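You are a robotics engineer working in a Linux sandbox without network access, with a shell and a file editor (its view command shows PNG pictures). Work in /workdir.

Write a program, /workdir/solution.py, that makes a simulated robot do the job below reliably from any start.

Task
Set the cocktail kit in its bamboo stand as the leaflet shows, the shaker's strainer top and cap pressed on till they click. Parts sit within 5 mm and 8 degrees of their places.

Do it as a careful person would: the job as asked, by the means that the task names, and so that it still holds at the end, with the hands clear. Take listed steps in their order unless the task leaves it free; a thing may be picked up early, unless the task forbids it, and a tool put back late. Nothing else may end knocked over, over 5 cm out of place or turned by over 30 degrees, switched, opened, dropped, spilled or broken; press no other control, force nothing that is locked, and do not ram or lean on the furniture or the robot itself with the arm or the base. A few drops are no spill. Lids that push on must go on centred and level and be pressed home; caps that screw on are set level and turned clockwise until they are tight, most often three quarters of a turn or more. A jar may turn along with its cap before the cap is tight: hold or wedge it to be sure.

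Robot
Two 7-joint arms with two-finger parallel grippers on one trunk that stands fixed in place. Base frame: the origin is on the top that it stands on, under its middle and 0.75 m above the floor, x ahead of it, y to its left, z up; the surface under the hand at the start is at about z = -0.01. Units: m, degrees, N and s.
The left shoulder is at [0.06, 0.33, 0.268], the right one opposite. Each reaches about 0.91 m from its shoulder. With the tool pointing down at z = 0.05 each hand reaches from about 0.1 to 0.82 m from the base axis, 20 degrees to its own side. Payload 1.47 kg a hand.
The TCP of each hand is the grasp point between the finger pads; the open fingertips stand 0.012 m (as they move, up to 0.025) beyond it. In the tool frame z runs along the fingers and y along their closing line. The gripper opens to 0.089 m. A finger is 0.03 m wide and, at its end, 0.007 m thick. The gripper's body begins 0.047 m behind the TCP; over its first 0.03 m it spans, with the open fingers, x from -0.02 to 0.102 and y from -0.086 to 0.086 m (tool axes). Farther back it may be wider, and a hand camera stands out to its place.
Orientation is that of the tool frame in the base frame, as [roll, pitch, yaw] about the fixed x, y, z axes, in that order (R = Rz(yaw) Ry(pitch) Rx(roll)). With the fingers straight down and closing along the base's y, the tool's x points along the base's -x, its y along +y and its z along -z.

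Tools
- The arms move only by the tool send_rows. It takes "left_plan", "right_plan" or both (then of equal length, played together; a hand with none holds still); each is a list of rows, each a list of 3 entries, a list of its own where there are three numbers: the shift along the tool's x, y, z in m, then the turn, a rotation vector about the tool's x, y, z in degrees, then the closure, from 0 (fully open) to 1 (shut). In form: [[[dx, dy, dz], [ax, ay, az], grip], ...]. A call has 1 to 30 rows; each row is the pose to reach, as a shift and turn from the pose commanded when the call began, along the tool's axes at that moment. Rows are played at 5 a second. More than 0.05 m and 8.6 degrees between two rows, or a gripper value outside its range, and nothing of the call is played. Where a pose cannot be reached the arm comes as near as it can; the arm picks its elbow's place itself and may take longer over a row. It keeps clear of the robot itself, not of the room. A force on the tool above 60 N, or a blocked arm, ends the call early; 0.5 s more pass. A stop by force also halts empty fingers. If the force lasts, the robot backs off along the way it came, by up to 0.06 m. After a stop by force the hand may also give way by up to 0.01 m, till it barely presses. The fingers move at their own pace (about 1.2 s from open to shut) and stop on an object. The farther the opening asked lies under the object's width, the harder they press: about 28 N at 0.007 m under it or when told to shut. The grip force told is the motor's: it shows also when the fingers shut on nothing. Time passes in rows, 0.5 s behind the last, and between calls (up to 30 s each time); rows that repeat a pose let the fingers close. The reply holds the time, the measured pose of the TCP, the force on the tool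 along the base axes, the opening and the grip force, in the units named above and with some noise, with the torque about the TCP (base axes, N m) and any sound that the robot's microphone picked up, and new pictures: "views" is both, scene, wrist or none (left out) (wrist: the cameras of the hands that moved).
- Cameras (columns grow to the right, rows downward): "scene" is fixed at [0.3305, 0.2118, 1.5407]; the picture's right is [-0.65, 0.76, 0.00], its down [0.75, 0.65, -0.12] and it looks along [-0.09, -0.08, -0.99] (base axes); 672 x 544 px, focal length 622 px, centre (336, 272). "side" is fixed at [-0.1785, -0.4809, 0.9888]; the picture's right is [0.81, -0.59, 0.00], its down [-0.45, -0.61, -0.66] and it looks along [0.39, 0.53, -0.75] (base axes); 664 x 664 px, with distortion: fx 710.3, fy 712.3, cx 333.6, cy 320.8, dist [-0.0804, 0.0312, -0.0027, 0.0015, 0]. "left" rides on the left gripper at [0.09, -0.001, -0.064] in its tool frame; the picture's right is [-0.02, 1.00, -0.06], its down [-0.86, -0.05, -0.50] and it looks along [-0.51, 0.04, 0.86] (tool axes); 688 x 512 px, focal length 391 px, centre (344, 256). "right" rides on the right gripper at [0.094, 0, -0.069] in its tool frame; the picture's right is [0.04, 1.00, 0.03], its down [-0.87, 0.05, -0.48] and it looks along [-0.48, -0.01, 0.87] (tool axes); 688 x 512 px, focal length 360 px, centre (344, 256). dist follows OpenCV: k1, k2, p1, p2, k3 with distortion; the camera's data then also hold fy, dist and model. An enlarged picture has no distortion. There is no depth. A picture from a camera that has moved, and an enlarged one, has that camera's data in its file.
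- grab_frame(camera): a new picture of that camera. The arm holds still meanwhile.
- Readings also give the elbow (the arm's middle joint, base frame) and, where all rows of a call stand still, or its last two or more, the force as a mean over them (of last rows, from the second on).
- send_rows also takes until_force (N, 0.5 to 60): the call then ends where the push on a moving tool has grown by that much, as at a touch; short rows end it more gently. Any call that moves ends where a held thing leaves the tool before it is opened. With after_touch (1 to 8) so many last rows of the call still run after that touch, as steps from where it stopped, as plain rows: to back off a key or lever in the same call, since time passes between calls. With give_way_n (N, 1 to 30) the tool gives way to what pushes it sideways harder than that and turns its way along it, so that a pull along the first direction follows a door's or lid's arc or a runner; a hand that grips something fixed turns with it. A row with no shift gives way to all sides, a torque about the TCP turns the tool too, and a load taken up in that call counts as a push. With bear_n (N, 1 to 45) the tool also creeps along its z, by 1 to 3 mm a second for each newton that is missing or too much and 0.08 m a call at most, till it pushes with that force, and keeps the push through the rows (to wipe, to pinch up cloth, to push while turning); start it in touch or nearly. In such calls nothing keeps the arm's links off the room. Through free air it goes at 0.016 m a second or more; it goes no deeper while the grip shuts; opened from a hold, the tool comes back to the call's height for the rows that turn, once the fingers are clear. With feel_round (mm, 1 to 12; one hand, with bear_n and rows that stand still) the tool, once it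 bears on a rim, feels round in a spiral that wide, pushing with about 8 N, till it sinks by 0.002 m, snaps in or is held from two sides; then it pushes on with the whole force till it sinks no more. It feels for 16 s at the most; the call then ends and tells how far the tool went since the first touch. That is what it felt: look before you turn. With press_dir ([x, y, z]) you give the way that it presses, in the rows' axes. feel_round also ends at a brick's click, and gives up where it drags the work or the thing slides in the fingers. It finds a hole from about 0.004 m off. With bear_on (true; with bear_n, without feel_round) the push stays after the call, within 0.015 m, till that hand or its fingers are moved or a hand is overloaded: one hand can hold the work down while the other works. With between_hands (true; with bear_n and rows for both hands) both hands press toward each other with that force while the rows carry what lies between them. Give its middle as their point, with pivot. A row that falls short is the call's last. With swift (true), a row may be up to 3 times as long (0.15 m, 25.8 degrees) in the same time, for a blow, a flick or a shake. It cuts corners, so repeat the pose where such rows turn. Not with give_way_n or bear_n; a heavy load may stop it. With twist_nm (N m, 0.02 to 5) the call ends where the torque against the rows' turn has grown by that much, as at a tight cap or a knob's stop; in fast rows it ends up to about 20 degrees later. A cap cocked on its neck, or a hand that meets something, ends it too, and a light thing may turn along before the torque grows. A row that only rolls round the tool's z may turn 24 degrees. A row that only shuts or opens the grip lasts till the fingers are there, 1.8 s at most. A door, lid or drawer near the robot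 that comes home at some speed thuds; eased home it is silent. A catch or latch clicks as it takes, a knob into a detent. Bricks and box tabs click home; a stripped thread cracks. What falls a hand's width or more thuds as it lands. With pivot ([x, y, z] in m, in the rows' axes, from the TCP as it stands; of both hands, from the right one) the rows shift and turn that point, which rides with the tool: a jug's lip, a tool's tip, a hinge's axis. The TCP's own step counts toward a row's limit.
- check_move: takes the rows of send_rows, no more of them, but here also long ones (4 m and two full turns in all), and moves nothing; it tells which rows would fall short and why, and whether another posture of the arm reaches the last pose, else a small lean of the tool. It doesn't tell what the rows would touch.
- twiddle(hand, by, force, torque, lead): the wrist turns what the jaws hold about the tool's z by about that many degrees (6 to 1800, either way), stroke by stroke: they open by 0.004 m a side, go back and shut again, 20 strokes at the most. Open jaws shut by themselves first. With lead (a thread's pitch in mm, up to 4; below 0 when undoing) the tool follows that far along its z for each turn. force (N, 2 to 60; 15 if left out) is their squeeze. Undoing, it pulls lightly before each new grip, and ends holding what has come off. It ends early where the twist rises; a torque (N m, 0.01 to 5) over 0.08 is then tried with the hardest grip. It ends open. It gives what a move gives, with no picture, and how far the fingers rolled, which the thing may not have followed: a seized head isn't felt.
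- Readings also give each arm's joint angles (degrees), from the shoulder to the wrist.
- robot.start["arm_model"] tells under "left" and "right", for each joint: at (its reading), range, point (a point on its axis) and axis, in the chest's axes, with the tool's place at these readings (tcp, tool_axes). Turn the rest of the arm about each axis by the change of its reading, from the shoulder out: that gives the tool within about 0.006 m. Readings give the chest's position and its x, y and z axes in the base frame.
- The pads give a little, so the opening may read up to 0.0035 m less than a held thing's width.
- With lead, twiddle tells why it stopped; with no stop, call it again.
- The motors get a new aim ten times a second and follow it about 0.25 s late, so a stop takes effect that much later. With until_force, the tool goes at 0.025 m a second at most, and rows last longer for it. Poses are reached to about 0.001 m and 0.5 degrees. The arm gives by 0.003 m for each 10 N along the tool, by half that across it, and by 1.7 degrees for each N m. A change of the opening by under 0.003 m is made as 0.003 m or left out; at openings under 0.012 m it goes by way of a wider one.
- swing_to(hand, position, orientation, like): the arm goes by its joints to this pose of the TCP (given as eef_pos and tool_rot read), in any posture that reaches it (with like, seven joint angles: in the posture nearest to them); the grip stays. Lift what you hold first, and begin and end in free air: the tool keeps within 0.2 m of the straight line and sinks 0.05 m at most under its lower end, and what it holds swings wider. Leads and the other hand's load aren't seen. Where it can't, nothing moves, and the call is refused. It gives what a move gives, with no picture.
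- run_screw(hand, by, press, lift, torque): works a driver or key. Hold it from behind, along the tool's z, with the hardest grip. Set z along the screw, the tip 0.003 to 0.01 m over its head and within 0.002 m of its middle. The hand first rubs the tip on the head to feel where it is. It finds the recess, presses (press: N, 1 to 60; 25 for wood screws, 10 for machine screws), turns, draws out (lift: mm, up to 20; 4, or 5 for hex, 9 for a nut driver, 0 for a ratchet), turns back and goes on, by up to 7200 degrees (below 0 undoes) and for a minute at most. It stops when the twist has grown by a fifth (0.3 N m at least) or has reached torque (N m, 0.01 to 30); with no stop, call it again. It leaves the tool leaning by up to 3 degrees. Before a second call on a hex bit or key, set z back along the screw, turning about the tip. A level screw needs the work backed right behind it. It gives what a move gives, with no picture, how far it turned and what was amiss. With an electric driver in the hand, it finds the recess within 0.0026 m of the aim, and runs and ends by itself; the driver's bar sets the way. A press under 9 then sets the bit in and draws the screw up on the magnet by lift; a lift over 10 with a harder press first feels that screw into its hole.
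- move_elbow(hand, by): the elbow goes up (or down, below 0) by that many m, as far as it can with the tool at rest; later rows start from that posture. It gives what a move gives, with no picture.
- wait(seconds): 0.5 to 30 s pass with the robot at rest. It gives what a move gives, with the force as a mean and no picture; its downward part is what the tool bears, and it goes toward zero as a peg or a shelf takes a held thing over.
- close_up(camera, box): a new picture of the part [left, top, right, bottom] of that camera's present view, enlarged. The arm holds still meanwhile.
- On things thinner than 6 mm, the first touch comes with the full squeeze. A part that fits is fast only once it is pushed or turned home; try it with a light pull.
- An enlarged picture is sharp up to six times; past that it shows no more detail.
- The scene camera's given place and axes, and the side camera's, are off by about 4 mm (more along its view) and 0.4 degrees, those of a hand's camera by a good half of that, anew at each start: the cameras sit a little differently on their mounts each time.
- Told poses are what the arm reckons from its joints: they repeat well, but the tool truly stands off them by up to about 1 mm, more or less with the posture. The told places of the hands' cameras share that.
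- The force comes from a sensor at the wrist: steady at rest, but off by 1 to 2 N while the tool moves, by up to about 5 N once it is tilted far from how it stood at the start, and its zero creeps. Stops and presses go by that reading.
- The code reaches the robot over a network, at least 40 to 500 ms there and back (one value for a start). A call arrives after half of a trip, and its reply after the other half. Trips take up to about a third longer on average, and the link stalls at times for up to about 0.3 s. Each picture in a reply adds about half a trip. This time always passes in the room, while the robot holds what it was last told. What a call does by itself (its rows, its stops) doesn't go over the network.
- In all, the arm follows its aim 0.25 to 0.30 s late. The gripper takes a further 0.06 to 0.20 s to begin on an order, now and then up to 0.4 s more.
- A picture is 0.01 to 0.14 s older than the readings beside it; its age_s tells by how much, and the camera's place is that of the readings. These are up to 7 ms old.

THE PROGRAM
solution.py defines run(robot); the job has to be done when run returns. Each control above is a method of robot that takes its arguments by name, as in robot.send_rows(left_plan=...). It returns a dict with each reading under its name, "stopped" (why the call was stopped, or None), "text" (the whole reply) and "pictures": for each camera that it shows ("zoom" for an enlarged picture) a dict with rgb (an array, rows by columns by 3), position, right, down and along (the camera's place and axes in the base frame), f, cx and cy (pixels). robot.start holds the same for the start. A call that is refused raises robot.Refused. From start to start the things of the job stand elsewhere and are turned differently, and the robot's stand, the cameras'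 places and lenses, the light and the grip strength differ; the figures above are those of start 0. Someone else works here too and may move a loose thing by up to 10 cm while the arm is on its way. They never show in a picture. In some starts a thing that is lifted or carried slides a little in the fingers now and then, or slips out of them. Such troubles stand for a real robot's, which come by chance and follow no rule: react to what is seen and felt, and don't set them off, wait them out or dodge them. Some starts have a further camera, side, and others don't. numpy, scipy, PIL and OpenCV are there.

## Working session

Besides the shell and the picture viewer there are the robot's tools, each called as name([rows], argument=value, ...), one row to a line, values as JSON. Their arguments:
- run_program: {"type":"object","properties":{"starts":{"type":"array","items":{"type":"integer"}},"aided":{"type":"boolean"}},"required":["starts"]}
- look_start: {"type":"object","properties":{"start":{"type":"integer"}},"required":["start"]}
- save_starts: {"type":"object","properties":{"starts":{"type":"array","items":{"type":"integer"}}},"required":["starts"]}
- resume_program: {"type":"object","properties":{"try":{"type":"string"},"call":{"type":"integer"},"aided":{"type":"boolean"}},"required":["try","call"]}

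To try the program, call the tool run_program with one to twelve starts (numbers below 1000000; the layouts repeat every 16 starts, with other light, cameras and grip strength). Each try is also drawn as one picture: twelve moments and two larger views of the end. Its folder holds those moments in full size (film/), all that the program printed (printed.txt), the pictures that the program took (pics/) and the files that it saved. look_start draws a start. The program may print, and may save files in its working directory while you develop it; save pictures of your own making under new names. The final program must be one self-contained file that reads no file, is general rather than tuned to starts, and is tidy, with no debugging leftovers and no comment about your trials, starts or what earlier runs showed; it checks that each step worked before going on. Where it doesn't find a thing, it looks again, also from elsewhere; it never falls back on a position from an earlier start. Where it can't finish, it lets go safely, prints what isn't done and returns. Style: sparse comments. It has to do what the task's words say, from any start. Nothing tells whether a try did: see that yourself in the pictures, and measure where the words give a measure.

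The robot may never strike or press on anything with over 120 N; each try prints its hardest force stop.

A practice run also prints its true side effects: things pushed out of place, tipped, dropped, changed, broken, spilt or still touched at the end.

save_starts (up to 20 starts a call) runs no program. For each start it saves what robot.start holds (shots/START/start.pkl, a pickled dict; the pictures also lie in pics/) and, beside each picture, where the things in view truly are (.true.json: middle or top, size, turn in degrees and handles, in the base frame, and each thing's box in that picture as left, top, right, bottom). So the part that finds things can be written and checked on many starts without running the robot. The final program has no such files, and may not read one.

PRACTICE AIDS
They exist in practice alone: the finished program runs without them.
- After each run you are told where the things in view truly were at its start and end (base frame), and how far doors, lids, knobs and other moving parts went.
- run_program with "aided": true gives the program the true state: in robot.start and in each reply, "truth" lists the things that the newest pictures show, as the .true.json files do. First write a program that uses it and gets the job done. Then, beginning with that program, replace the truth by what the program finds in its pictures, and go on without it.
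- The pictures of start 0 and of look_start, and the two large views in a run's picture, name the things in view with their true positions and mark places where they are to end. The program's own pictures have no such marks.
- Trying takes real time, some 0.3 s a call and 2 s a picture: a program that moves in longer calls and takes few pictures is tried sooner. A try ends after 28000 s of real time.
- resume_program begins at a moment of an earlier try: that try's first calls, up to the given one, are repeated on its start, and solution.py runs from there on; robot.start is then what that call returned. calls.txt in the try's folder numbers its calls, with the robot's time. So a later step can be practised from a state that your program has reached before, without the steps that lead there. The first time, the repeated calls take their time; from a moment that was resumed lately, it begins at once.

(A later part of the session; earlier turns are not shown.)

```bash
cd /workdir && cat src/a_base.py src/b_kin.py src/c_body.py
```

```text
"""Sets a cocktail kit in its bamboo stand with a two-armed robot."""
import functools
import itertools
import math
import re

import cv2
import numpy as np
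from scipy import ndimage
from scipy.optimize import least_squares
from scipy.spatial.transform import Rotation

DEG = math.pi / 180
EX, EY, EZ = np.eye(3)
HANDS = ("left", "right")


class Failed(Exception):
    """A step did not work out."""


class Refusal(Failed):
    """The robot refused a call."""


class Blocked(Failed):
    """An arm found no way."""


class Shifted(Failed):
    """The stand is not where it was."""


# ---------------------------------------------------------------- geometry

def vec(*values):
    return np.array(values, float)


def unit(v):
    v = np.asarray(v, float)
    return v / np.maximum(np.linalg.norm(v, axis=-1, keepdims=True), 1e-12)


def norm(v):
    return float(np.linalg.norm(v))


def wrap(angle):
    return (angle + math.pi) % (2 * math.pi) - math.pi


def turn(rotvec):
    return cv2.Rodrigues(np.array(rotvec, float))[0]


def turn_of(matrix):
    return Rotation.from_matrix(matrix).as_rotvec()


def pose(position=(0, 0, 0), rotation=np.eye(3)):
    result = np.eye(4)
    result[:3, :3] = rotation
    result[:3, 3] = position
    return result


def frame(position, z, x):
    """The pose with this z axis whose x axis is as near to x as it can be."""
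    z = unit(z)
    y = unit(np.cross(z, x))
    return pose(position, np.column_stack([np.cross(y, z), y, z]))


def upright(position, yaw=0.0):
    return pose(position, turn(EZ * yaw))


def inverse(T):
    return pose(-T[:3, :3].T @ T[:3, 3], T[:3, :3].T)


def shifted(T, offset):
    return pose(T[:3, 3] + offset, T[:3, :3])


def apply(T, points):
    return np.asarray(points, float) @ T[:3, :3].T + T[:3, 3]


def heading(angle):
    return vec(math.cos(angle), math.sin(angle), 0)


def azimuth(v):
    return math.atan2(v[1], v[0])


def between(a, b):
    return math.acos(np.clip(unit(a) @ unit(b), -1, 1))


def gap(A, B):
    """Distance and angle between two poses."""
    return norm(A[:3, 3] - B[:3, 3]), norm(turn_of(A[:3, :3].T @ B[:3, :3]))


def line(A, B, step, step_angle):
    """Poses from A (left out) to B."""
    distance, angle = gap(A, B)
    count = max(1, math.ceil(max(distance / step, angle / step_angle)))
    rotvec = turn_of(A[:3, :3].T @ B[:3, :3])
    return [pose(A[:3, 3] + t * (B[:3, 3] - A[:3, 3]), A[:3, :3] @ turn(rotvec * t))
            for t in np.arange(1, count + 1) / count]


def other(hand):
    return HANDS[hand == HANDS[0]]


# -------------------------------------------------------------- kinematics

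class Chain:
    """One arm's kinematics, for many postures at once."""

    def __init__(self, start, hand):
        model = start["arm_model"][hand]
        chest = pose(start["chest position"], np.array(start["chest axes"]).T)
        self.at = np.radians(model["at"])
        self.low, self.high = np.radians(model["range"]).T
        self.points = apply(chest, model["point"])
        self.axes = unit(np.array(model["axis"]) @ chest[:3, :3].T)
        self.tool = read_pose(start, hand)
        self.skew = np.array([np.cross(np.eye(3), axis) for axis in self.axes])
        self.skew2 = self.skew @ self.skew

    def links(self, q):
        """How each link has moved since the model's posture: (n, 7, 4, 4)."""
        angle = (np.atleast_2d(q) - self.at)[:, :, None, None]
        moves = np.zeros(angle.shape[:2] + (4, 4))
        rotation = np.eye(3) + np.sin(angle) * self.skew + (1 - np.cos(angle)) * self.skew2
        moves[..., :3, :3] = rotation
        moves[..., :3, 3] = self.points - (rotation @ self.points[:, :, None])[..., 0]
        moves[..., 3, 3] = 1
        for j in range(1, 7):
            moves[:, j] = moves[:, j - 1] @ moves[:, j]
        return moves

    def forward(self, q):
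        return self.links(q)[:, 6] @ self.tool

    def jacobian(self, q):
        moves = self.links(q)
        tool = moves[:, 6] @ self.tool
        axes = (moves[..., :3, :3] @ self.axes[:, :, None])[..., 0]
        points = (moves[..., :3, :3] @ self.points[:, :, None])[..., 0] + moves[..., :3, 3]
        columns = np.concatenate([np.cross(axes, tool[:, None, :3, 3] - points), 0.3 * axes], 2)
        return tool, columns.transpose(0, 2, 1)

    def solve(self, goals, seeds, rounds=30, margin=2 * DEG):
        """Postures near the seeds that reach the goals, and which of them do."""
        q = np.array(np.atleast_2d(seeds), float)
        goals = np.broadcast_to(goals, (len(q), 4, 4))
        done = np.zeros(len(q), bool)
        live = np.arange(len(q))
        for _ in range(rounds):
            tool, jacobian = self.jacobian(q[live])
            rest = goals[live, :3, :3] @ tool[:, :3, :3].transpose(0, 2, 1)
            sine = 0.5 * (rest[:, [2, 0, 1], [1, 2, 0]] - rest[:, [1, 2, 0], [2, 0, 1]])
            angle = np.arctan2(np.linalg.norm(sine, axis=1), 0.5 * (np.trace(rest, axis1=1, axis2=2) - 1))
            error = np.hstack([goals[live, :3, 3] - tool[:, :3, 3], 0.3 * unit(sine) * angle[:, None]])
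            size = np.linalg.norm(error, axis=1)
            busy = size > 2e-4
            done[live[~busy]] = True
            live, jacobian, error, size = live[busy], jacobian[busy], error[busy], size[busy]
            if not len(live):
                break
            across = jacobian.transpose(0, 2, 1)
            damping = (2e-5 + 0.03 * size ** 2)[:, None, None] * np.eye(6)
            step = (across @ np.linalg.solve(jacobian @ across + damping, error[..., None]))[..., 0]
            step /= np.maximum(1, np.abs(step).max(1, keepdims=True) / 0.6)
            q[live] = np.clip(q[live] + step, self.low + margin, self.high - margin)
        return q, done


def read_pose(reply, hand):
    rotation = Rotation.from_euler("xyz", reply[hand + "_tool_rot"], degrees=True)
    return pose(reply[hand + "_eef_pos"], rotation.as_matrix())


# -------------------------------------------------------- collision shapes

def beads(a, b, radius, spacing=1.0):
    """Balls (x, y, z, radius) that fill a capsule."""
    count = math.ceil(norm(np.subtract(b, a)) / (radius * spacing)) + 1
    return np.column_stack([np.linspace(a, b, count), np.full(count, radius)])


# Link, ends and radius of the right arm's capsules, with all joints at zero.
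LIMBS = (
    (0, (0, 0, 0.04), (0, 0, 0.268), 0.05),
    (1, (0, 0.03, 0.268), (0, 0.068, 0.268), 0.055),
    (1, (0, 0.068, 0.31), (0, 0.062, 0.38), 0.054),
    (1, (0, 0.025, 0.41), (0, 0, 0.45), 0.054),
    (2, (0, 0, 0.49), (0.0525, 0, 0.561), 0.052),
    (3, (0.0525, -0.058, 0.561), (-0.005, -0.055, 0.655), 0.052),
    (3, (-0.025, -0.01, 0.675), (-0.025, 0, 0.76), 0.048),
    (4, (-0.025, -0.03, 0.79), (-0.025, -0.055, 0.85), 0.037),
    (4, (-0.025, -0.05, 0.9), (-0.025, -0.05, 0.9), 0.043),
    (5, (-0.025, 0, 0.9036), (-0.101, 0, 0.88), 0.05),
    (5, (-0.101, 0, 0.92), (-0.101, 0, 0.99), 0.042),
)
MAST = np.vstack([
    beads((0, 0, 0.1), (-0.15, 0, 0.7), 0.03),
    beads((0, 0, 0.015), (0, 0, 0.045), 0.052),
    beads((-0.08, 0, 0.095), (0.04, 0, 0.095), 0.032),
    beads((-0.12, -0.03, 0.8), (-0.12, 0.03, 0.8), 0.075),
])
PALM = np.vstack([
    beads((0.005, -0.022, -0.069), (0.005, 0.022, -0.069), 0.028),
    beads((0.003, -0.02, -0.098), (0.003, 0.02, -0.098), 0.034),
    beads((0, -0.012, -0.13), (0, 0.012, -0.13), 0.039),
    beads((-0.042, 0, -0.108), (-0.042, 0, -0.088), 0.02),
    beads((0.045, 0, -0.112), (0.075, 0, -0.089), 0.012),
])
OPEN = 0.0888
NO_BALLS = np.zeros((0, 4))


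def fingertip(width):
    """How far the fingertips stand beyond the TCP at this opening."""
    return math.sqrt(0.055 ** 2 - (width / 2 - 0.0089) ** 2) - 0.030


def fingers(width):
    y, z = width / 2, fingertip(width)
    finger = np.vstack([
        beads((-0.0115, y + 0.0037, z - 0.004), (0.0115, y + 0.0037, z - 0.004), 0.004, 2),
        beads((-0.0105, y + 0.005, z - 0.013), (0.0105, y + 0.005, z - 0.013), 0.0053, 2),
        beads((-0.0095, y + 0.006, z - 0.023), (0.0095, y + 0.006, z - 0.023), 0.0062, 2),
        beads((-0.008, y + 0.0075, z - 0.034), (0.008, y + 0.0075, z - 0.034), 0.008, 2),
        [(0, y + 0.014, z - 0.046, 0.014), (0, y + 0.027, z - 0.06, 0.014),
         (0, y / 2 + 0.045, z / 2 - 0.078, 0.015)],
    ])
    return np.vstack([finger, finger * (1, -1, 1, 1)])


def place_balls(T, balls):
    """The balls moved by one pose or by a stack of poses."""
    centres = balls[:, :3] @ np.swapaxes(T[..., :3, :3], -1, -2) + T[..., None, :3, 3]
    return np.concatenate([centres, np.broadcast_to(balls[:, 3:], centres.shape[:-1] + (1,))], -1)


def ball_gap(a, b):
    """Least distance between two sets of balls, for each posture."""
    square = ((a[..., :3] ** 2).sum(-1)[..., :, None] + (b[..., :3] ** 2).sum(-1)[..., None, :]
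              - 2 * a[..., :3] @ np.swapaxes(b[..., :3], -1, -2))
    return (np.sqrt(np.maximum(square, 0)) - a[..., :, None, 3] - b[..., None, :, 3]).min((-1, -2))


def box(low, high):
    return pose((np.add(low, high)) / 2), np.subtract(high, low) / 2, 0.0


def drum(radius, bottom, top):
    return pose((0, 0, (bottom + top) / 2)), vec(0, 0, (top - bottom) / 2), radius


def place_solids(T, solids, scale=1.0):
    return [(T @ pose(P[:3, 3] * scale, P[:3, :3]), half * scale, radius * scale)
            for P, half, radius in solids]


class Room:
    """The table top with boxes and cylinders on it."""

    def __init__(self, floor, solids):
        self.floor = floor
        self.solids = [(inverse(P), half, radius) for P, half, radius in solids]

    def solid_distance(self, points, reach=0.13):
        flat = points.reshape(-1, 3)
        least = np.full(len(flat), reach)
        for back, half, radius in self.solids:
            out = np.abs(flat @ back[:3, :3].T + back[:3, 3]) - half
            near = np.flatnonzero((out[:, 0] < reach + radius) & (out[:, 1] < reach + radius) & (out[:, 2] < reach))
            out = out[near]
            side = np.hypot(*np.maximum(out[:, :2], 0).T) + np.minimum(out[:, :2].max(1), 0) - radius
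            distance = (np.hypot(np.maximum(side, 0), np.maximum(out[:, 2], 0))
                        + np.minimum(np.maximum(side, out[:, 2]), 0))
            least[near] = np.minimum(least[near], distance)
        return least.reshape(points.shape[:-1])

    def shows(self, eye, points):
        way = points[:, None] + (eye - points)[:, None] * np.geomspace(0.012, 0.95, 36)[:, None]
        return self.solid_distance(way, 0.01).min(1) > 0

    def clearance(self, balls):
        distance = np.minimum(self.solid_distance(balls[..., :3]), balls[..., 2] - self.floor)
        return (distance - balls[..., 3]).min(-1)


class Arm(Chain):
    """An arm with its shape, its camera and its present state."""

    def __init__(self, start, hand):
        super().__init__(start, hand)
        self.hand = hand
        self.base = self.points[0] * (1, 1, 0)
        self.mount = inverse(self.tool) @ camera_pose(start["pictures"][hand])
        mirror = (1, -1 if hand == "left" else 1, 1)
        zero = self.links(np.zeros(7))[0]
        groups = [(link, place_balls(inverse(zero[link]) @ pose(self.base), beads(a, b, r) * (*mirror, 1)))
                  for link, a, b, r in LIMBS]
        self.limbs = np.vstack([balls for _, balls in groups])
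        self.link_of = np.concatenate([[link] * len(balls) for link, balls in groups])
        self.column = self.limbs[self.link_of == 0]
        self.palm = np.vstack([PALM, (*apply(self.mount, (0, 0, -0.013)), 0.02)])
        self.q, self.pose, self.aim = self.at, self.tool, self.tool
        self.width = self.opening = OPEN
        self.force = np.zeros(3)
        self.load = NO_BALLS

    def hand_balls(self, widths=None):
        return np.vstack([self.palm] + [fingers(w) for w in widths or [self.width]])

    def shape(self, q, widths=None):
        """Balls of the links and of the hand, and the tool's pose, for each posture."""
        moves = self.links(q)
        own = moves[:, self.link_of]
        centres = (own[..., :3, :3] @ self.limbs[:, :3, None])[..., 0] + own[..., :3, 3]
        limbs = np.concatenate([centres, np.broadcast_to(self.limbs[:, 3:], centres.shape[:2] + (1,))], 2)
        tool = moves[:, 6] @ self.tool
        return limbs, place_balls(tool, self.hand_balls(widths)), tool

    def balls(self, q=None):
        limbs, hand, _ = self.shape(self.q if q is None else q)
        return np.concatenate([limbs, hand], 1).reshape(-1, 4)

    def bulk(self, q=None, load=None):
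        """Balls of the arm and its load, over all the postures."""
        carried = place_balls(self.forward(self.q if q is None else q), self.load if load is None else load)
        return np.vstack([self.balls(q), carried.reshape(-1, 4)])

    def gaps(self, q, room, others, widths=None, load=None):
        """Clearances for each posture: hand to room, load to room, links to room, all to the robot."""
        limbs, hand, tool = self.shape(q, widths)
        load = self.load if load is None else load
        carried = place_balls(tool, load)
        link = self.link_of
        far = np.concatenate([hand, carried], 1)
        moving = np.concatenate([limbs[:, link > 0], far], 1)
        robot = np.minimum.reduce([
            ball_gap(moving, np.vstack([MAST, others])),
            ball_gap(far, limbs[:, link < 4]),
            ball_gap(hand[:, len(self.palm) - 1:len(self.palm)], limbs[:, link == 4]),
            ball_gap(limbs[:, link > 3], limbs[:, link < 2]),
        ])
        return np.column_stack([
            room.clearance(hand), room.clearance(carried) if len(load) else np.ones(len(tool)),
            room.clearance(limbs[:, link > 0]), robot])

    def slack(self, q):
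        """How far each posture is from the nearest joint stop."""
        return np.minimum(q - self.low, self.high - q).min(-1)


# ------------------------------------------------------------------- paths

JOINT_WEIGHT = vec(1.0, 1.0, 0.8, 0.8, 0.5, 0.5, 0.3)
JOINT_SLACK = 13 * DEG
TRAVEL_GAPS = vec(0.03, 0.03, 0.035, 0.03)
WORK_GAPS = vec(0.001, -1.0, 0.018, 0.014)
RANDOM = np.random.default_rng(0)


def joint_distance(a, b):
    return np.linalg.norm((a - b) * JOINT_WEIGHT, axis=-1)


def seed_postures(arm, goals):
    """One random posture for each goal, most of them elbow-up and facing it."""
    count = len(goals)
    wrist = goals[:, :3, 3] - 0.25 * goals[:, :3, 2] - arm.base
    q = RANDOM.uniform(vec(-70, -50, -70, 50, -120, 10, -160), vec(70, 50, 70, 140, 120, 130, 160), (count, 7)) * DEG
    q[:, 0] += np.arctan2(wrist[:, 1], wrist[:, 0]) * arm.axes[0, 2]
    flipped = RANDOM.uniform(size=count) < 0.2
    q[flipped, 4:6] = wrap(q[flipped, 4:6] * (1, -1) + (math.pi, 0))
    return np.clip(q, arm.low + JOINT_SLACK, arm.high - JOINT_SLACK)


def follow(arm, tracks, room, others, widths=None, load=None, tries=6, start=None, entry=TRAVEL_GAPS):
    """Postures that carry the tool along tracks of equally many poses.

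    Gives (cost, track number, postures), the best first.
    """
    tracks = np.asarray(tracks)
    if start is None:
        index = np.repeat(np.arange(len(tracks)), tries)
        seeds = seed_postures(arm, tracks[index, 0])
        seeds[::tries] = arm.q
        q, ok = arm.solve(tracks[index, 0], seeds, 40, JOINT_SLACK + 8 * DEG)
    else:
        index = np.arange(len(tracks))
        q, ok = arm.solve(tracks[:, 0], np.tile(start, (len(tracks), 1)))
    slack = JOINT_SLACK if start is None else JOINT_SLACK / 2
    index, path = index[ok], q[ok, None]
    for k in range(1, tracks.shape[1]):
        if not len(index):
            return []
        q, ok = arm.solve(tracks[index, k], path[:, -1], 10)
        ok &= (arm.slack(q) > slack) & (np.abs(q - path[:, -1]).max(1) < 28 * DEG)
        index, path = index[ok], np.concatenate([path, q[:, None]], 1)[ok]
    cost = np.zeros(len(index))
    for k in reversed(range(tracks.shape[1])):
        if not len(index):
            return []
        q = path[:, k]
        gaps = np.vstack([arm.gaps(q[i:i + 64], room, others, widths, load) for i in range(0, len(q), 64)])
        agility = np.linalg.svd(arm.jacobian(q)[1], compute_uv=False)[:, -1]
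        strain = (np.maximum(0.05 - gaps[:, 2:], 0).sum(1) * 50 + np.maximum(0.1 - agility, 0) * 30
                  + np.maximum(30 * DEG - arm.slack(q), 0) * 3 + np.maximum(np.abs(q[:, 1]) - 65 * DEG, 0))
        ok = (gaps > (entry if k == 0 and start is None else WORK_GAPS)).all(1) & (agility > 0.03)
        index, path, cost = index[ok], path[ok], np.maximum(cost, strain)[ok]
    cost += 0.35 * joint_distance(path[:, 0], arm.q)
    return [(cost[i], index[i], path[i]) for i in np.argsort(cost)]


def find_path(arm, goal, room, others):
    """Postures to swing through on the way to the goal, or None."""
    ends = np.array([arm.q, goal])
    at_ends = np.minimum(arm.gaps(ends, room, others) - 0.004, TRAVEL_GAPS)

    def clear(q):
        ease = 0.06 * joint_distance(q[:, None], ends)[:, :, None]
        need = np.minimum((at_ends + ease).min(1), TRAVEL_GAPS)
        return (arm.gaps(q, room, others) > need).all(1)

    def advance(a, b):
        steps = np.linspace(a, b, math.ceil(joint_distance(a, b) / 0.05) + 2)[1:]
        reached = a
        for i in range(0, len(steps), 10):
            ok = clear(steps[i:i + 10])
            if not ok.all():
                return steps[i + ok.argmin() - 2] if i + ok.argmin() > 1 else a
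            reached = steps[i:i + 10][-1]
        return reached

    def joined(a, b):
        return np.allclose(advance(a, b), b)

    def branch(tree, i):
        return [] if i is None else branch(tree, tree[i][1]) + [tree[i][0]]

    def grow(tree, target):
        i = int(joint_distance(np.array([q for q, _ in tree]), target).argmin())
        tree.append((advance(tree[i][0], target), i))
        return tree[-1][0]

    if joined(*ends):
        return [goal]
    low, high = arm.low + JOINT_SLACK, arm.high - JOINT_SLACK
    share = RANDOM.uniform(0, 1, (300, 1))
    spread = RANDOM.normal(size=(300, 7)) * RANDOM.uniform(0.1, 0.7, (300, 1))
    vias = np.clip(ends[0] + share * (ends[1] - ends[0]) + spread, low, high)
    vias = vias[clear(vias)]
    for via in vias[np.argsort(joint_distance(vias[:, None], ends).sum(1))][:80]:
        if joined(ends[0], via) and joined(goal, via):
            return [via, goal]
    trees = [[(ends[0], None)], [(ends[1], None)]]
    for k in range(700):
        target = np.clip(ends[RANDOM.integers(2)] + RANDOM.normal(size=7) * RANDOM.uniform(0.2, 1.4), low, high)
        tip = grow(trees[k % 2], target)
        if np.allclose(grow(trees[1 - k % 2], tip), tip):
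            nodes = branch(trees[0], -1) + branch(trees[1], -1)[::-1]
            path, i = [], 0
            while i < len(nodes) - 1:
                i = next(j for j in range(len(nodes) - 1, i, -1) if j == i + 1 or joined(nodes[i], nodes[j]))
                path.append(nodes[i])
            return path
    return None


def short_swings(arm, a, b):
    """Splits a swing till the tool keeps near the straight line in each piece."""
    way = arm.forward(np.linspace(a, b, 13))[:, :3, 3]
    bulge = np.linalg.norm(way - np.linspace(way[0], way[-1], 13), axis=1).max()
    if bulge < 0.13 and way[:, 2].min() > min(way[0, 2], way[-1, 2]) - 0.03 and np.abs(b - a).max() < 170 * DEG:
        return [b]
    middle = (a + b) / 2
    return short_swings(arm, a, middle) + short_swings(arm, middle, b)
```

```bash
cd /workdir && cat src/d_view.py src/e_shapes.py src/f_fit.py
```

```text
# ---------------------------------------------------------------- pictures

def camera_pose(picture):
    u, _, vt = np.linalg.svd(np.column_stack([picture["right"], picture["down"], picture["along"]]))
    return pose(picture["position"], u @ vt)


class View:
    """A picture without lens distortion, with its camera."""

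    def __init__(self, camera, picture, fix=np.eye(4), screens=NO_BALLS):
        self.camera = camera
        self.told = camera_pose(picture)
        self.pose = self.told @ fix
        self.f, self.centre = float(picture["f"]), vec(picture["cx"], picture["cy"]) - 0.5
        self.rgb = np.ascontiguousarray(picture["rgb"], np.uint8)
        if picture.get("dist") is not None:
            wanted = np.array([[self.f, 0, self.centre[0]], [0, self.f, self.centre[1]], [0, 0, 1]])
            lens = wanted.copy()
            lens[1, 1] = picture.get("fy", self.f)
            self.rgb = cv2.undistort(self.rgb, lens, np.array(picture["dist"], float), None, wanted)
        self.size = vec(*self.rgb.shape[1::-1])
        self.screens = screens

    @property
    def eye(self):
        return self.pose[:3, 3]

    def project(self, points, camera=None):
        camera = self.pose if camera is None else camera
        local = (np.asarray(points) - camera[:3, 3]) @ camera[:3, :3]
        return self.centre + self.f * local[..., :2] / np.maximum(local[..., 2:], 1e-4)

    def rays(self, pixels):
        flat = (np.asarray(pixels, float) - self.centre) / self.f
        return unit(flat @ self.pose[:3, :2].T + self.pose[:3, 2])

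    def on_level(self, pixels, z):
        rays = self.rays(pixels)
        return self.eye + rays * (z - self.eye[2]) / np.minimum(rays[..., 2:], -1e-3)

    def inside(self, pixels, border=2):
        return ((pixels >= border) & (pixels <= self.size - 1 - border)).all(-1)

    def pixel_size(self, point):
        return max((point - self.eye) @ self.pose[:3, 2], 0.02) / self.f

    def shows(self, points):
        return self.inside(self.project(points), 3) & ~screened(self.eye, points, self.screens)

    def slopes(self, blur):
        """Colour gradients in x and y, in units of the picture's grain."""
        cache = self.__dict__.setdefault("cache", {})
        if blur not in cache:
            tones = np.sqrt(self.rgb.astype(np.float32) + 8) @ OPPONENT.T
            tones = np.dstack([cv2.GaussianBlur(tones[..., k], (0, 0), blur * (1.4 if k else 1)) for k in range(3)])
            gx, gy = (cv2.Scharr(tones, cv2.CV_32F, dx, 1 - dx) / 32 for dx in (1, 0))
            grain = np.percentile(np.hypot(gx, gy)[::3, ::3], 40, axis=(0, 1)) + 0.012 / blur
            cache[blur] = gx / grain.astype(np.float32), gy / grain.astype(np.float32)
        return cache[blur]

    def free(self):
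        """A mask of the pixels in which the robot does not hide the table."""
        pixels = np.dstack(np.meshgrid(*(np.arange(2, side, 4) for side in self.size)))
        shown = ~screened(self.eye, self.on_level(pixels, 0.02), self.screens)
        return cv2.resize(shown.astype(np.uint8), self.rgb.shape[1::-1])

    def edgels(self):
        """The pixels on edges, with each edge's direction and strength, the strongest last."""
        gx, gy = self.slopes(0.7)
        a, b = (cv2.GaussianBlur(m.sum(2), (0, 0), 0.6) for m in (gx * gx - gy * gy, 2 * gx * gy))
        power = np.hypot(a, b)
        rows, columns = np.nonzero(power > 14)
        angle = np.arctan2(b[rows, columns], a[rows, columns]) / 2
        across, pixels = np.column_stack([np.cos(angle), np.sin(angle)]), np.column_stack([columns, rows])
        own, before, behind = (ndimage.map_coordinates(power, (pixels + k * across).T[::-1], order=1) for k in (0, -1, 1))
        ridge = np.flatnonzero((own > before) & (own >= behind))
        ridge = ridge[np.argsort(own[ridge])]
        return pixels[ridge], across[ridge, ::-1] * (1, -1), own[ridge] / (own[ridge] + 30)


OPPONENT = np.array([(0.58, 0.58, 0.58), (0.7, 0, -0.7), (0.41, -0.82, 0.41)], np.float32)


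def screened(eye, points, balls):
    """Which points the balls hide from the eye."""
    centres = balls[:, :3] - eye
    apart = np.linalg.norm(centres, axis=1) > balls[:, 3] + 0.012
    centres, radii = centres[apart], balls[apart, 3] + 1.5 * MM
    offsets = points - eye
    depth = unit(offsets) @ centres.T
    before = (depth > 0) & (depth < np.linalg.norm(offsets, axis=-1)[..., None] + radii)
    return (before & ((centres ** 2).sum(1) - depth ** 2 < radii ** 2)).any(-1)


def sample(image, pixels):
    pixels = np.asarray(pixels, np.float32)
    return cv2.remap(image, pixels[..., 0], pixels[..., 1], cv2.INTER_LINEAR, borderMode=cv2.BORDER_CONSTANT)


# ------------------------------------------------------------------ shapes
# Sizes are in mm, for a kit of scale 1. A part's origin is the middle of its
# foot, with z up and its face toward -y as it sits in the stand.

MM = 1e-3


def circle(radius, x=0.0, y=0.0, count=40):
    angle = np.arange(count) * 2 * math.pi / count
    return np.column_stack([x + radius * np.cos(angle), y + radius * np.sin(angle)])


def oblong(x, y, width, height):
    return vec(x, y) + np.array([(-1, -1), (1, -1), (1, 1), (-1, 1)]) * (width / 2, height / 2)


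def along_outline(corners, spacing, closed=True):
    """Points on a polygon and the tangents there."""
    corners = np.array(corners, float)
    points, tangents = [], []
    for a, b in zip(corners if closed else corners[:-1], np.roll(corners, -1, 0)):
        count = max(1, round(norm(b - a) / spacing))
        points += [a + (b - a) * (k + 0.5) / count for k in range(count)]
        tangents += [unit(b - a)] * count
    return np.array(points) * MM, np.array(tangents)


class Lathe:
    """The visible edges of a turned shape: its silhouette and its sharp rings."""

    def __init__(self, profile, rings, spacing=4):
        self.radii, self.heights = (np.array(profile, float) * MM).T
        self.samples, self.slopes = along_outline(profile, spacing, closed=False)
        runs = unit(np.diff([(0, profile[0][1])] + profile + [(0, profile[-1][1])], axis=0))
        bends = {ring: (runs[k], runs[k + 1]) for k, ring in enumerate(profile)}
        bends.update({ring: (vec(1, 0), vec(-1, 0)) for ring in rings})
        points, faces = [], []
        for (radius, z), sides in bends.items():
            out = np.pad(circle(1, count=max(12, round(7 * radius / spacing))), ((0, 0), (0, 1)))
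            points.append((out * radius + EZ * z) * MM)
            faces.append([out * dz - EZ * dr for dr, dz in sides])
        self.rings, self.faces = np.vstack(points), np.concatenate(faces, 1)

    def edges(self, eye):
        (r, z), (dr, dz) = self.samples.T, self.slopes.T
        cosine = (r + dr * (eye[2] - z) / np.maximum(dz, 1e-6)) / max(math.hypot(*eye[:2]), 1e-6)
        seen = np.flatnonzero(np.abs(cosine) < 1)
        seen = np.tile(seen[::2] if math.hypot(*eye[:2]) < 0.35 * abs(eye[2]) else seen, 2)
        angle = azimuth(eye) + np.arccos(cosine[seen]) * np.repeat((1, -1), len(seen) // 2)
        out = np.column_stack([np.cos(angle), np.sin(angle), 0 * angle])
        outline = out * r[seen, None] + EZ * z[seen, None]
        normals = out * dz[seen, None] - EZ * dr[seen, None]
        rings = self.rings[(self.faces * (eye - self.rings)).sum(2).prod(0) <= 0]
        points = np.vstack([outline, rings])
        tangents = unit(np.vstack([np.cross(normals, eye - outline), np.cross(EZ, rings)]))
        way = points[:, None] + unit(eye - points)[:, None] * np.geomspace(1.5 * MM, 0.12, 14)[:, None]
        wall = np.interp(way[..., 2], self.heights, self.radii, 0, 0)
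        shown = (np.hypot(way[..., 0], way[..., 1]) > wall - 0.15 * MM).all(1)
        return points[shown], tangents[shown]


class Plate:
    """The visible edges of a flat shape; outlines run counter-clockwise round the material."""

    def __init__(self, outlines, faces, axes=np.eye(3), spacing=5, closed=True, origin=(0, 0, 0)):
        pieces = [along_outline(outline, spacing, closed) for outline in outlines]
        self.points, self.tangents = (np.vstack(each) @ axes[:2] for each in zip(*pieces))
        self.points += np.array(origin) * MM
        self.normal, self.faces = axes[2], np.array(faces) * MM

    def edges(self, eye):
        far, near = self.faces[[0, -1]] if eye @ self.normal > self.faces.mean() else self.faces[[-1, 0]]
        facing = (np.cross(self.tangents, self.normal) * unit(eye - self.points)).sum(1)
        wall = facing * abs(far - near) > 0.5 * MM
        return (np.vstack([self.points + near * self.normal, self.points[wall] + far * self.normal]),
                np.vstack([self.tangents, self.tangents[wall]]))


class Stretched:
    """A piece under a linear map."""

    def __init__(self, piece, matrix, origin):
        self.piece, self.matrix, self.origin = piece, matrix, vec(*origin) * MM

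    def edges(self, eye):
        points, tangents = self.piece.edges(np.linalg.solve(self.matrix, eye - self.origin))
        return points @ self.matrix.T + self.origin, unit(tangents @ self.matrix.T)


class Shape:
    """A thing's edges for the cameras and its solids for the planner.

    stances are the ways it can rest, the usual one first: its tilt in degrees and the height of its origin.
    """

    def __init__(self, name, pieces, solids, stances=((0, 0),), roughness=0.14):
        self.name, self.pieces, self.stances, self.roughness = name, pieces, stances, roughness * MM
        self.solids = place_solids(np.eye(4), solids, MM)
        signs = np.array(list(itertools.product((-1, 1), repeat=3)))
        self.corners = np.vstack([apply(P, signs * (half + (r, r, 0))) for P, half, r in self.solids])
        self.middle = (self.corners.min(0) + self.corners.max(0)) / 2
        self.turned = all(isinstance(piece, Lathe) for piece in pieces)
        self.length = self.corners[:, 2].max()

    def edges(self, eye):
        return [np.vstack(each) for each in zip(*(piece.edges(eye) for piece in self.pieces))]

    def resting(self, floor, scale):
        return [Thing(self, pose(EZ * (floor + height * MM * scale), turn(EX * tilt * DEG)), scale)
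                for tilt, height in self.stances]


FACE_ON = np.array([EX, EZ, -EY])
STAND_TOP = 48 * MM

STAND = Shape("stand", [
    Plate([oblong(0, 0, 280, 112)], [48], spacing=8),
    Plate([circle(26.3, -95, 0), circle(17.8, -22, -25.5, 32), circle(13.25, -22, 30, 28), circle(4.2, 30, 30, 16),
           oblong(95, 30, 16.5, 3.7), oblong(72, -28, 39.5, 3.5)], [48], spacing=3),
], [box((-140, -56, 0), (140, 56, 48))])

TIN = Shape("shaker tin", [
    Lathe([(22.5, 0), (23.5, 1), (29.6, 105)], [(23.5, 1), (29.6, 105), (28.6, 105)]),
], [drum(26.5, 0, 52), drum(29.6, 52, 105)], [(0, 0), (-86.6, 23.5), (180, 105)])

TOP = Shape("strainer top", [
    Lathe([(31.5, 0), (31, 10), (29.7, 17), (27.3, 23), (23.3, 29), (16.3, 34.5), (16, 51), (15.5, 52)],
          [(31.5, 0), (16.3, 34.5), (15.5, 52)], 3),
], [drum(32, 0, 20), drum(28, 20, 29), drum(22, 29, 35), drum(16.3, 35, 52)], [(0, 0), (-112, 34), (180, 52)])

CAP = Shape("shaker cap", [
    Lathe([(18.15, 0), (18.15, 3.5), (17.6, 4.5), (17.6, 22.7), (16.4, 24)], [(18.15, 0), (16.4, 24)], 3),
], [drum(19, 0, 24)], [(0, 0), (-90, 19), (180, 24)])

JIGGER = Shape("jigger", [
    Lathe([(16.9, 0), (7.8, 35), (7.8, 40), (20.9, 88)], [(16.9, 0), (20.9, 88), (19.9, 88)], 3),
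], [drum(17, 0, 18), drum(14, 18, 62), drum(17.5, 62, 75), drum(21, 75, 88)], [(0, 0), (-87.4, 17), (180, 88)])

MUDDLER = Shape("muddler", [
    Lathe([(10.3, 0), (12.3, 2), (12.3, 39.5), (9.5, 42.7), (9.5, 156), (14.3, 170), (14.3, 177), (11.3, 180)],
          [(12.3, 2), (9.5, 42.7), (11.3, 180)]),
], [drum(12.3, 0, 42), drum(9.5, 42, 158), drum(14.3, 158, 180)], [(-90, 23.5), (-89.3, 12.3)])

SPOON = Shape("bar spoon", [
    Lathe([(2.5, 0), (3.45, 1), (3.45, 42), (2.55, 50), (2.55, 151), (1.8, 174)], [(3.2, 0.5)]),
    Stretched(Lathe([(1, 0), (4, 0.5), (7, 1.6), (9.5, 3.2), (11.4, 5)], [(11.4, 5)], 2),
              FACE_ON.T * (1, 1.68, 1), (0, 4.4, 193)),
], [drum(3.5, 0, 50), drum(2.6, 50, 173), box((-11.4, -1, 173), (11.4, 4.5, 212))],
    [(-90, 16.6), (-90, 3.5), (90, 16.6), (90, 3.5)], roughness=0.35)

STRAINER = Shape("cocktail strainer", [
    Plate([[(-7.5, 92), (-7.5, 4), (-5, 0), (5, 0), (7.5, 4), (7.5, 92)]
           + [(34 * math.sin(a), 124 - 34 * math.cos(a)) for a in np.linspace(0.36, 2 * math.pi - 0.36, 40)]],
          [-1.25, 1.25], FACE_ON, 4),
    Plate([oblong(x, 124, 3.6, 36 - abs(x) * 2 / 3)[::-1] for x in (-18, -9, 0, 9, 18)], [-1.25, 1.25], FACE_ON, 9),
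], [box((-7.5, -1.25, 0), (7.5, 1.25, 92)), (pose((0, -5, 124), FACE_ON.T), vec(0, 0, 6.5), 34.5)],
    [(-90, 15.3), (-90, 1.3), (85, 13), (84, 1.3)], roughness=0.2)

OPENER = Shape("bottle opener", [
    Plate([[(-15, 0), (15, 0), (19, 5), (19, 165), (15, 170), (-15, 170), (-19, 165), (-19, 5)],
           circle(10.6, 0, 24, 20)[::-1], oblong(0, 148, 26, 18)[::-1]], [-1.25, 1.25], FACE_ON, 4),
], [box((-19, -1.25, 0), (19, 1.25, 170))], [(-90, 15.3), (-90, 1.3)])

REST = Shape("tool rest", [
    Plate([oblong(0, y, 250, 8) for y in (-40, 40)], [14], spacing=8),
], [box((-125, -45, 0), (125, 45, 4))]
    + [box((-125, y - 4.5, 0), (125, y + 4.5, 14.5)) for y in (-40, 40)]
    + [box((x - 2, y - 4, 0), (x + 2, y + 4, 23)) for x in (-120, -94, -60, -47) for y in (-40, 40)])

CRADLE = 107 * MM

TABLE = Shape("table", [Plate([oblong(0, 0, 1300, 800)], [0], spacing=30)], [box((-650, -400, -30), (650, 400, 0))])

# A wall may stand past either end of the table, and another bench along either side.
SURROUNDINGS = [box((x, -2000, 0), (x + 1000, 2000, 2000)) for x in (-1860, 860)] + [
    box((-900, y, 0), (900, y + 1000, 300)) for y in (-1520, 520)]

BOARD = pose((0, -96.5, 0), turn(EX * 60 * DEG))
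LEAFLET = Shape("leaflet", [
    Plate([oblong(0, 155.5, 422, 303), oblong(127, 51, 138, 54)], [0], BOARD[:3, :3].T, 12, origin=BOARD[:3, 3]),
    Plate([[(-202, v), (202, v)] for v in (100, 188, 276)] + [[(u, 100), (u, 276)] for u in (-101, 0, 101)],
          [0], BOARD[:3, :3].T, 25, closed=False, origin=BOARD[:3, 3]),
], [(BOARD @ pose((0, 154, -2)), vec(211, 154, 4), 0.0), box((-211, -97, 0), (211, 97, 8)),
    box((-130, -20, 0), (130, 80, 120)), box((-130, 15, 0), (130, 55, 200))])


class Thing:
    """A shape at a pose, at a scale."""

    def __init__(self, shape, T, scale):
        self.shape, self.pose, self.scale = shape, T, scale

    def at(self, T):
        return Thing(self.shape, T, self.scale)

    def point(self, local):
        return apply(self.pose, np.asarray(local) * self.scale)

    @property
    def middle(self):
        return self.point(self.shape.middle)

    @property
    def is_round(self):
        """Whether it looks alike from all sides as it stands."""
        return self.shape.turned and abs(self.pose[2, 2]) > 0.9

    @property
    def radius(self):
        return np.linalg.norm((self.corners() - self.middle)[:, :2], axis=1).max()

    def corners(self, margin=0.0):
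        corners = self.point(self.shape.corners)
        return (corners[:, None] + margin * np.vstack([np.eye(3), -np.eye(3)])).reshape(-1, 3)

    def solids(self):
        return place_solids(self.pose, self.shape.solids, self.scale)

    def edges(self, eye):
        points, tangents = self.shape.edges(apply(inverse(self.pose), eye) / self.scale)
        return self.point(points), tangents @ self.pose[:3, :3].T


# ----------------------------------------------------------- edge fitting

PEAKS = 5


class Edges:
    """The picture's edges next to a thing's outline; offsets are in metres at the thing."""

    def __init__(self, thing, view, reach, room, doubt):
        points, tangents = thing.edges(view.eye)
        shown = view.shows(points)
        if room is not None and shown.any():
            shown &= room.shows(view.eye, points)
        self.share = shown.mean()
        points, tangents = points[shown], tangents[shown]
        self.points = points
        if len(points) < 8:
            self.share = 0.0
            return
        R = view.pose[:3, :3]
        pixels = view.project(points)
        run = unit(view.project(points + tangents * 1e-4) - pixels)
        across = run[:, ::-1] * (1, -1)
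        flat = (pixels - view.centre) / view.f
        self.normals = np.column_stack([across, -(across * flat).sum(1)]) @ R.T
        size = (points - view.eye) @ R[:, 2] / view.f
        self.pixel = float(np.median(size))
        self.noise = np.hypot(0.45 * size, max(doubt, thing.shape.roughness))
        blur = 0.7 if self.pixel > 0.55 * MM else 1.0 if self.pixel > 0.22 * MM else 1.5
        step = 0.7 * blur
        count = min(math.ceil(reach / self.pixel / step) + 4, 150)
        offsets = np.arange(-count, count + 1) * step
        grid = pixels[:, None] + across[:, None] * offsets[:, None]
        stretch = np.clip(0.55 * MM / self.pixel, 0.8, 3.0)
        gx, gy = (sum(sample(g, grid + run[:, None] * k * stretch) for k in range(-2, 3)) / 5
                  for g in view.slopes(blur))
        power, side = (((gx * d[:, None, :1] + gy * d[:, None, 1:]) ** 2).sum(2) for d in (across, run))
        height = np.sqrt(power)
        left, mid, right = height[:, :-2], height[:, 1:-1], height[:, 2:]
        sharp = np.maximum(power - 3 * side, 0)[:, 1:-1]
        rival = ndimage.maximum_filter1d(height, 11, axis=1)[:, 1:-1]
        strength = sharp ** 1.5 / (sharp ** 1.5 + 30) * ((mid > left) & (mid >= right))
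        strength *= np.minimum(1, 2 * mid / (rival + 1e-6)) ** 2
        best = np.argsort(-strength * (1 - 0.2 * np.abs(offsets[1:-1]) / offsets[-1]), axis=1)[:, :PEAKS]
        left, mid, right, self.strength = (np.take_along_axis(a, best, 1) for a in (left, mid, right, strength))
        shift = np.clip(0.5 * (right - left) / np.maximum(2 * mid - left - right, 1e-6), -0.5, 0.5)
        self.offsets = (offsets[1:-1][best] + shift * step) * size[:, None]


def freedom(shift=(), twist=(), scale=0.0):
    """Columns of (shift, turn, growth): the ways a fit may go, each one standard deviation long."""
    columns = [(*v, 0, 0, 0, 0) for v in shift] + [(0, 0, 0, *w, 0) for w in twist]
    return np.array(columns + ([(0,) * 6 + (scale,)] if scale else []), float).T


def on_table(shift, yaw=0.0, lift=0.0, lean=0.0, scale=0.0):
    return freedom([v for v in (EX * shift, EY * shift, EZ * lift) if v.any()],
                   [w for w in (EZ * yaw, EX * lean, EY * lean) if w.any()], scale)


def moved(thing, change, pivot):
    rotation, growth = turn(change[3:6]), math.exp(change[6])
    position = pivot + change[:3] + growth * rotation @ (thing.pose[:3, 3] - pivot)
    return Thing(thing.shape, pose(position, rotation @ thing.pose[:3, :3]), thing.scale * growth)


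class Fit:
    """A thing moved onto the edges that the views show.

    scores tells for each view that shows it what share of the outline lies on an edge.
    """

    def __init__(self, guess, views, ways, pivot=None, starts=24, room=None, doubt=0.0):
        self.thing, self.scores, self.score, self.share, self.bonus = guess, {}, 0.0, 0.0, 0.0
        self.pivot = guess.middle if pivot is None else pivot
        self.information = np.zeros((7, 7))
        self.steps = np.zeros(ways.shape[1])
        arms = guess.corners() - self.pivot
        swing = ways[:3].T + np.cross(ways[3:6].T, arms[:, None]) + ways[6][:, None] * arms[:, None]
        spread = np.linalg.norm(swing, axis=2).max()
        for reach, width, count in ((2.6 * spread, spread / 2, starts), (spread / 2, spread / 8, 1), (0, 0, 1)):
            found = [(view, Edges(self.thing, view, reach + MM + 2 * doubt, room, doubt)) for view in views if view is not None]
            found = [(view, edges) for view, edges in found if edges.share > 0.12]
            if not found:
                self.scores, self.score = {}, 0.0
                return
            self.climb(found, ways, width, count)
            self.thing = moved(guess, ways @ self.steps, self.pivot)

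    def climb(self, found, ways, width, count):
        points, normals, offsets, strength, noise = (
            np.concatenate([getattr(edges, name) for _, edges in found])
            for name in ("points", "normals", "offsets", "strength", "noise"))
        arms = points - self.pivot - (ways @ self.steps)[:3]
        slope = np.column_stack([normals, np.cross(arms, normals), (arms * normals).sum(1)])
        jacobian = slope @ ways
        size = jacobian.shape[1]
        products = (jacobian[:, :, None] * jacobian[:, None]).reshape(len(points), -1)
        offsets = offsets + (jacobian @ self.steps)[:, None]

        def match(steps, sigma):
            miss = (offsets - (steps @ jacobian.T)[..., None]) / sigma[:, None]
            likeness = strength / (1 + 0.2 * miss * miss) ** 2
            nearest = likeness.argmax(2)
            return likeness.max(2), offsets[np.arange(len(points)), nearest]

        def merit(steps, sigma):
            return match(steps, sigma)[0].mean(1) - 0.002 * (steps ** 2).sum(1)

        steps = self.steps[None]
        if count > 1:
            trials = RANDOM.normal(size=(10 * count, size))
            steps = np.vstack([steps, trials[np.argsort(-merit(trials, np.hypot(noise, 0.6 * width)))[:count - 1]]])
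        for k in range(11 if width else 4):
            sigma = np.hypot(noise, width * 0.7 ** k)
            likeness, targets = match(steps, sigma)
            weights = 0.15 * likeness / sigma ** 2
            normal = (weights @ products).reshape(-1, size, size) + np.eye(size)
            steps = np.linalg.solve(normal, ((weights * targets) @ jacobian)[..., None])[..., 0]
        best = merit(steps, sigma).argmax()
        self.steps = steps[best]
        self.information = slope.T @ (slope * weights[best][:, None])
        likeness = match(self.steps[None], 1.6 * noise)[0][0]
        parts = np.split(likeness, np.cumsum([len(edges.points) for _, edges in found])[:-1])
        self.scores = {view: float(part.mean()) for (view, _), part in zip(found, parts)}
        self.score = float(likeness.mean())
        self.share = max(edges.share for _, edges in found)


def best_fit(fits):
    return max(fits, key=lambda fit: fit.score + fit.bonus, default=None)


def calibrate(stand, views):
    """The stand's true pose and scale and each camera's mounting error, from views of the stand; or None."""
    sightings = []
    for view in views:
        wide = 1 if view.camera in HANDS else 2.5
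        fit = Fit(stand, [view], on_table(wide * 0.004, 1.5 * DEG, wide * 0.006, 0.5 * DEG))
        fit = Fit(fit.thing, [view], on_table(0.002, 0.5 * DEG, 0.004, 0.7 * DEG), starts=1)
        if fit.score > 0.55 and fit.share > 0.4:
            spread = np.linalg.inv(fit.information[:6, :6] + np.eye(6))
            if view.camera in HANDS:
                sway = np.vstack([np.cross(np.eye(3), fit.pivot - view.eye).T, np.eye(3)]) * 0.05 * DEG
                spread += sway @ sway.T + np.diag([0.3 * MM] * 3 + [0] * 3) ** 2
            sightings.append((view, fit.thing, np.linalg.inv(np.linalg.cholesky(spread))))
    cameras = sorted({view.camera for view, _, _ in sightings})
    sigmas = [0.02, 0.02, 0.02, 0.1, 0.1]
    for camera in cameras:
        sigmas += [0.002] * 3 + [0.2 * DEG] * 3 if camera in HANDS else [0.004, 0.004, 0.007] + [0.35 * DEG] * 3

    def unpack(steps):
        x = steps * sigmas
        T = upright(stand.pose[:3, 3] + x[:3], azimuth(stand.pose[:3, 0]) + x[3])
        return (Thing(STAND, T, stand.scale * (1 + x[4])),
                {camera: pose(e[:3], turn(e[3:])) for camera, e in zip(cameras, x[5:].reshape(-1, 6))})

    def misses(steps):
        true, fixes = unpack(steps)
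        result = [steps]
        for view, seen, whiten in sightings:
            relative = inverse(view.told @ fixes[view.camera]) @ true.pose
            relative[:3, 3] *= seen.scale / true.scale
            due = seen.at(view.pose @ relative)
            result.append(whiten @ (*(due.middle - seen.middle), *turn_of(due.pose[:3, :3] @ seen.pose[:3, :3].T)))
        return np.concatenate(result)

    if len(sightings) < 2:
        return None
    solution = least_squares(misses, np.zeros(len(sigmas)), loss="soft_l1", f_scale=2.0)
    note("calibration", len(sightings), "of", len(views), "rms", np.sqrt((solution.fun ** 2).mean()))  #DEV
    return unpack(solution.x)
```

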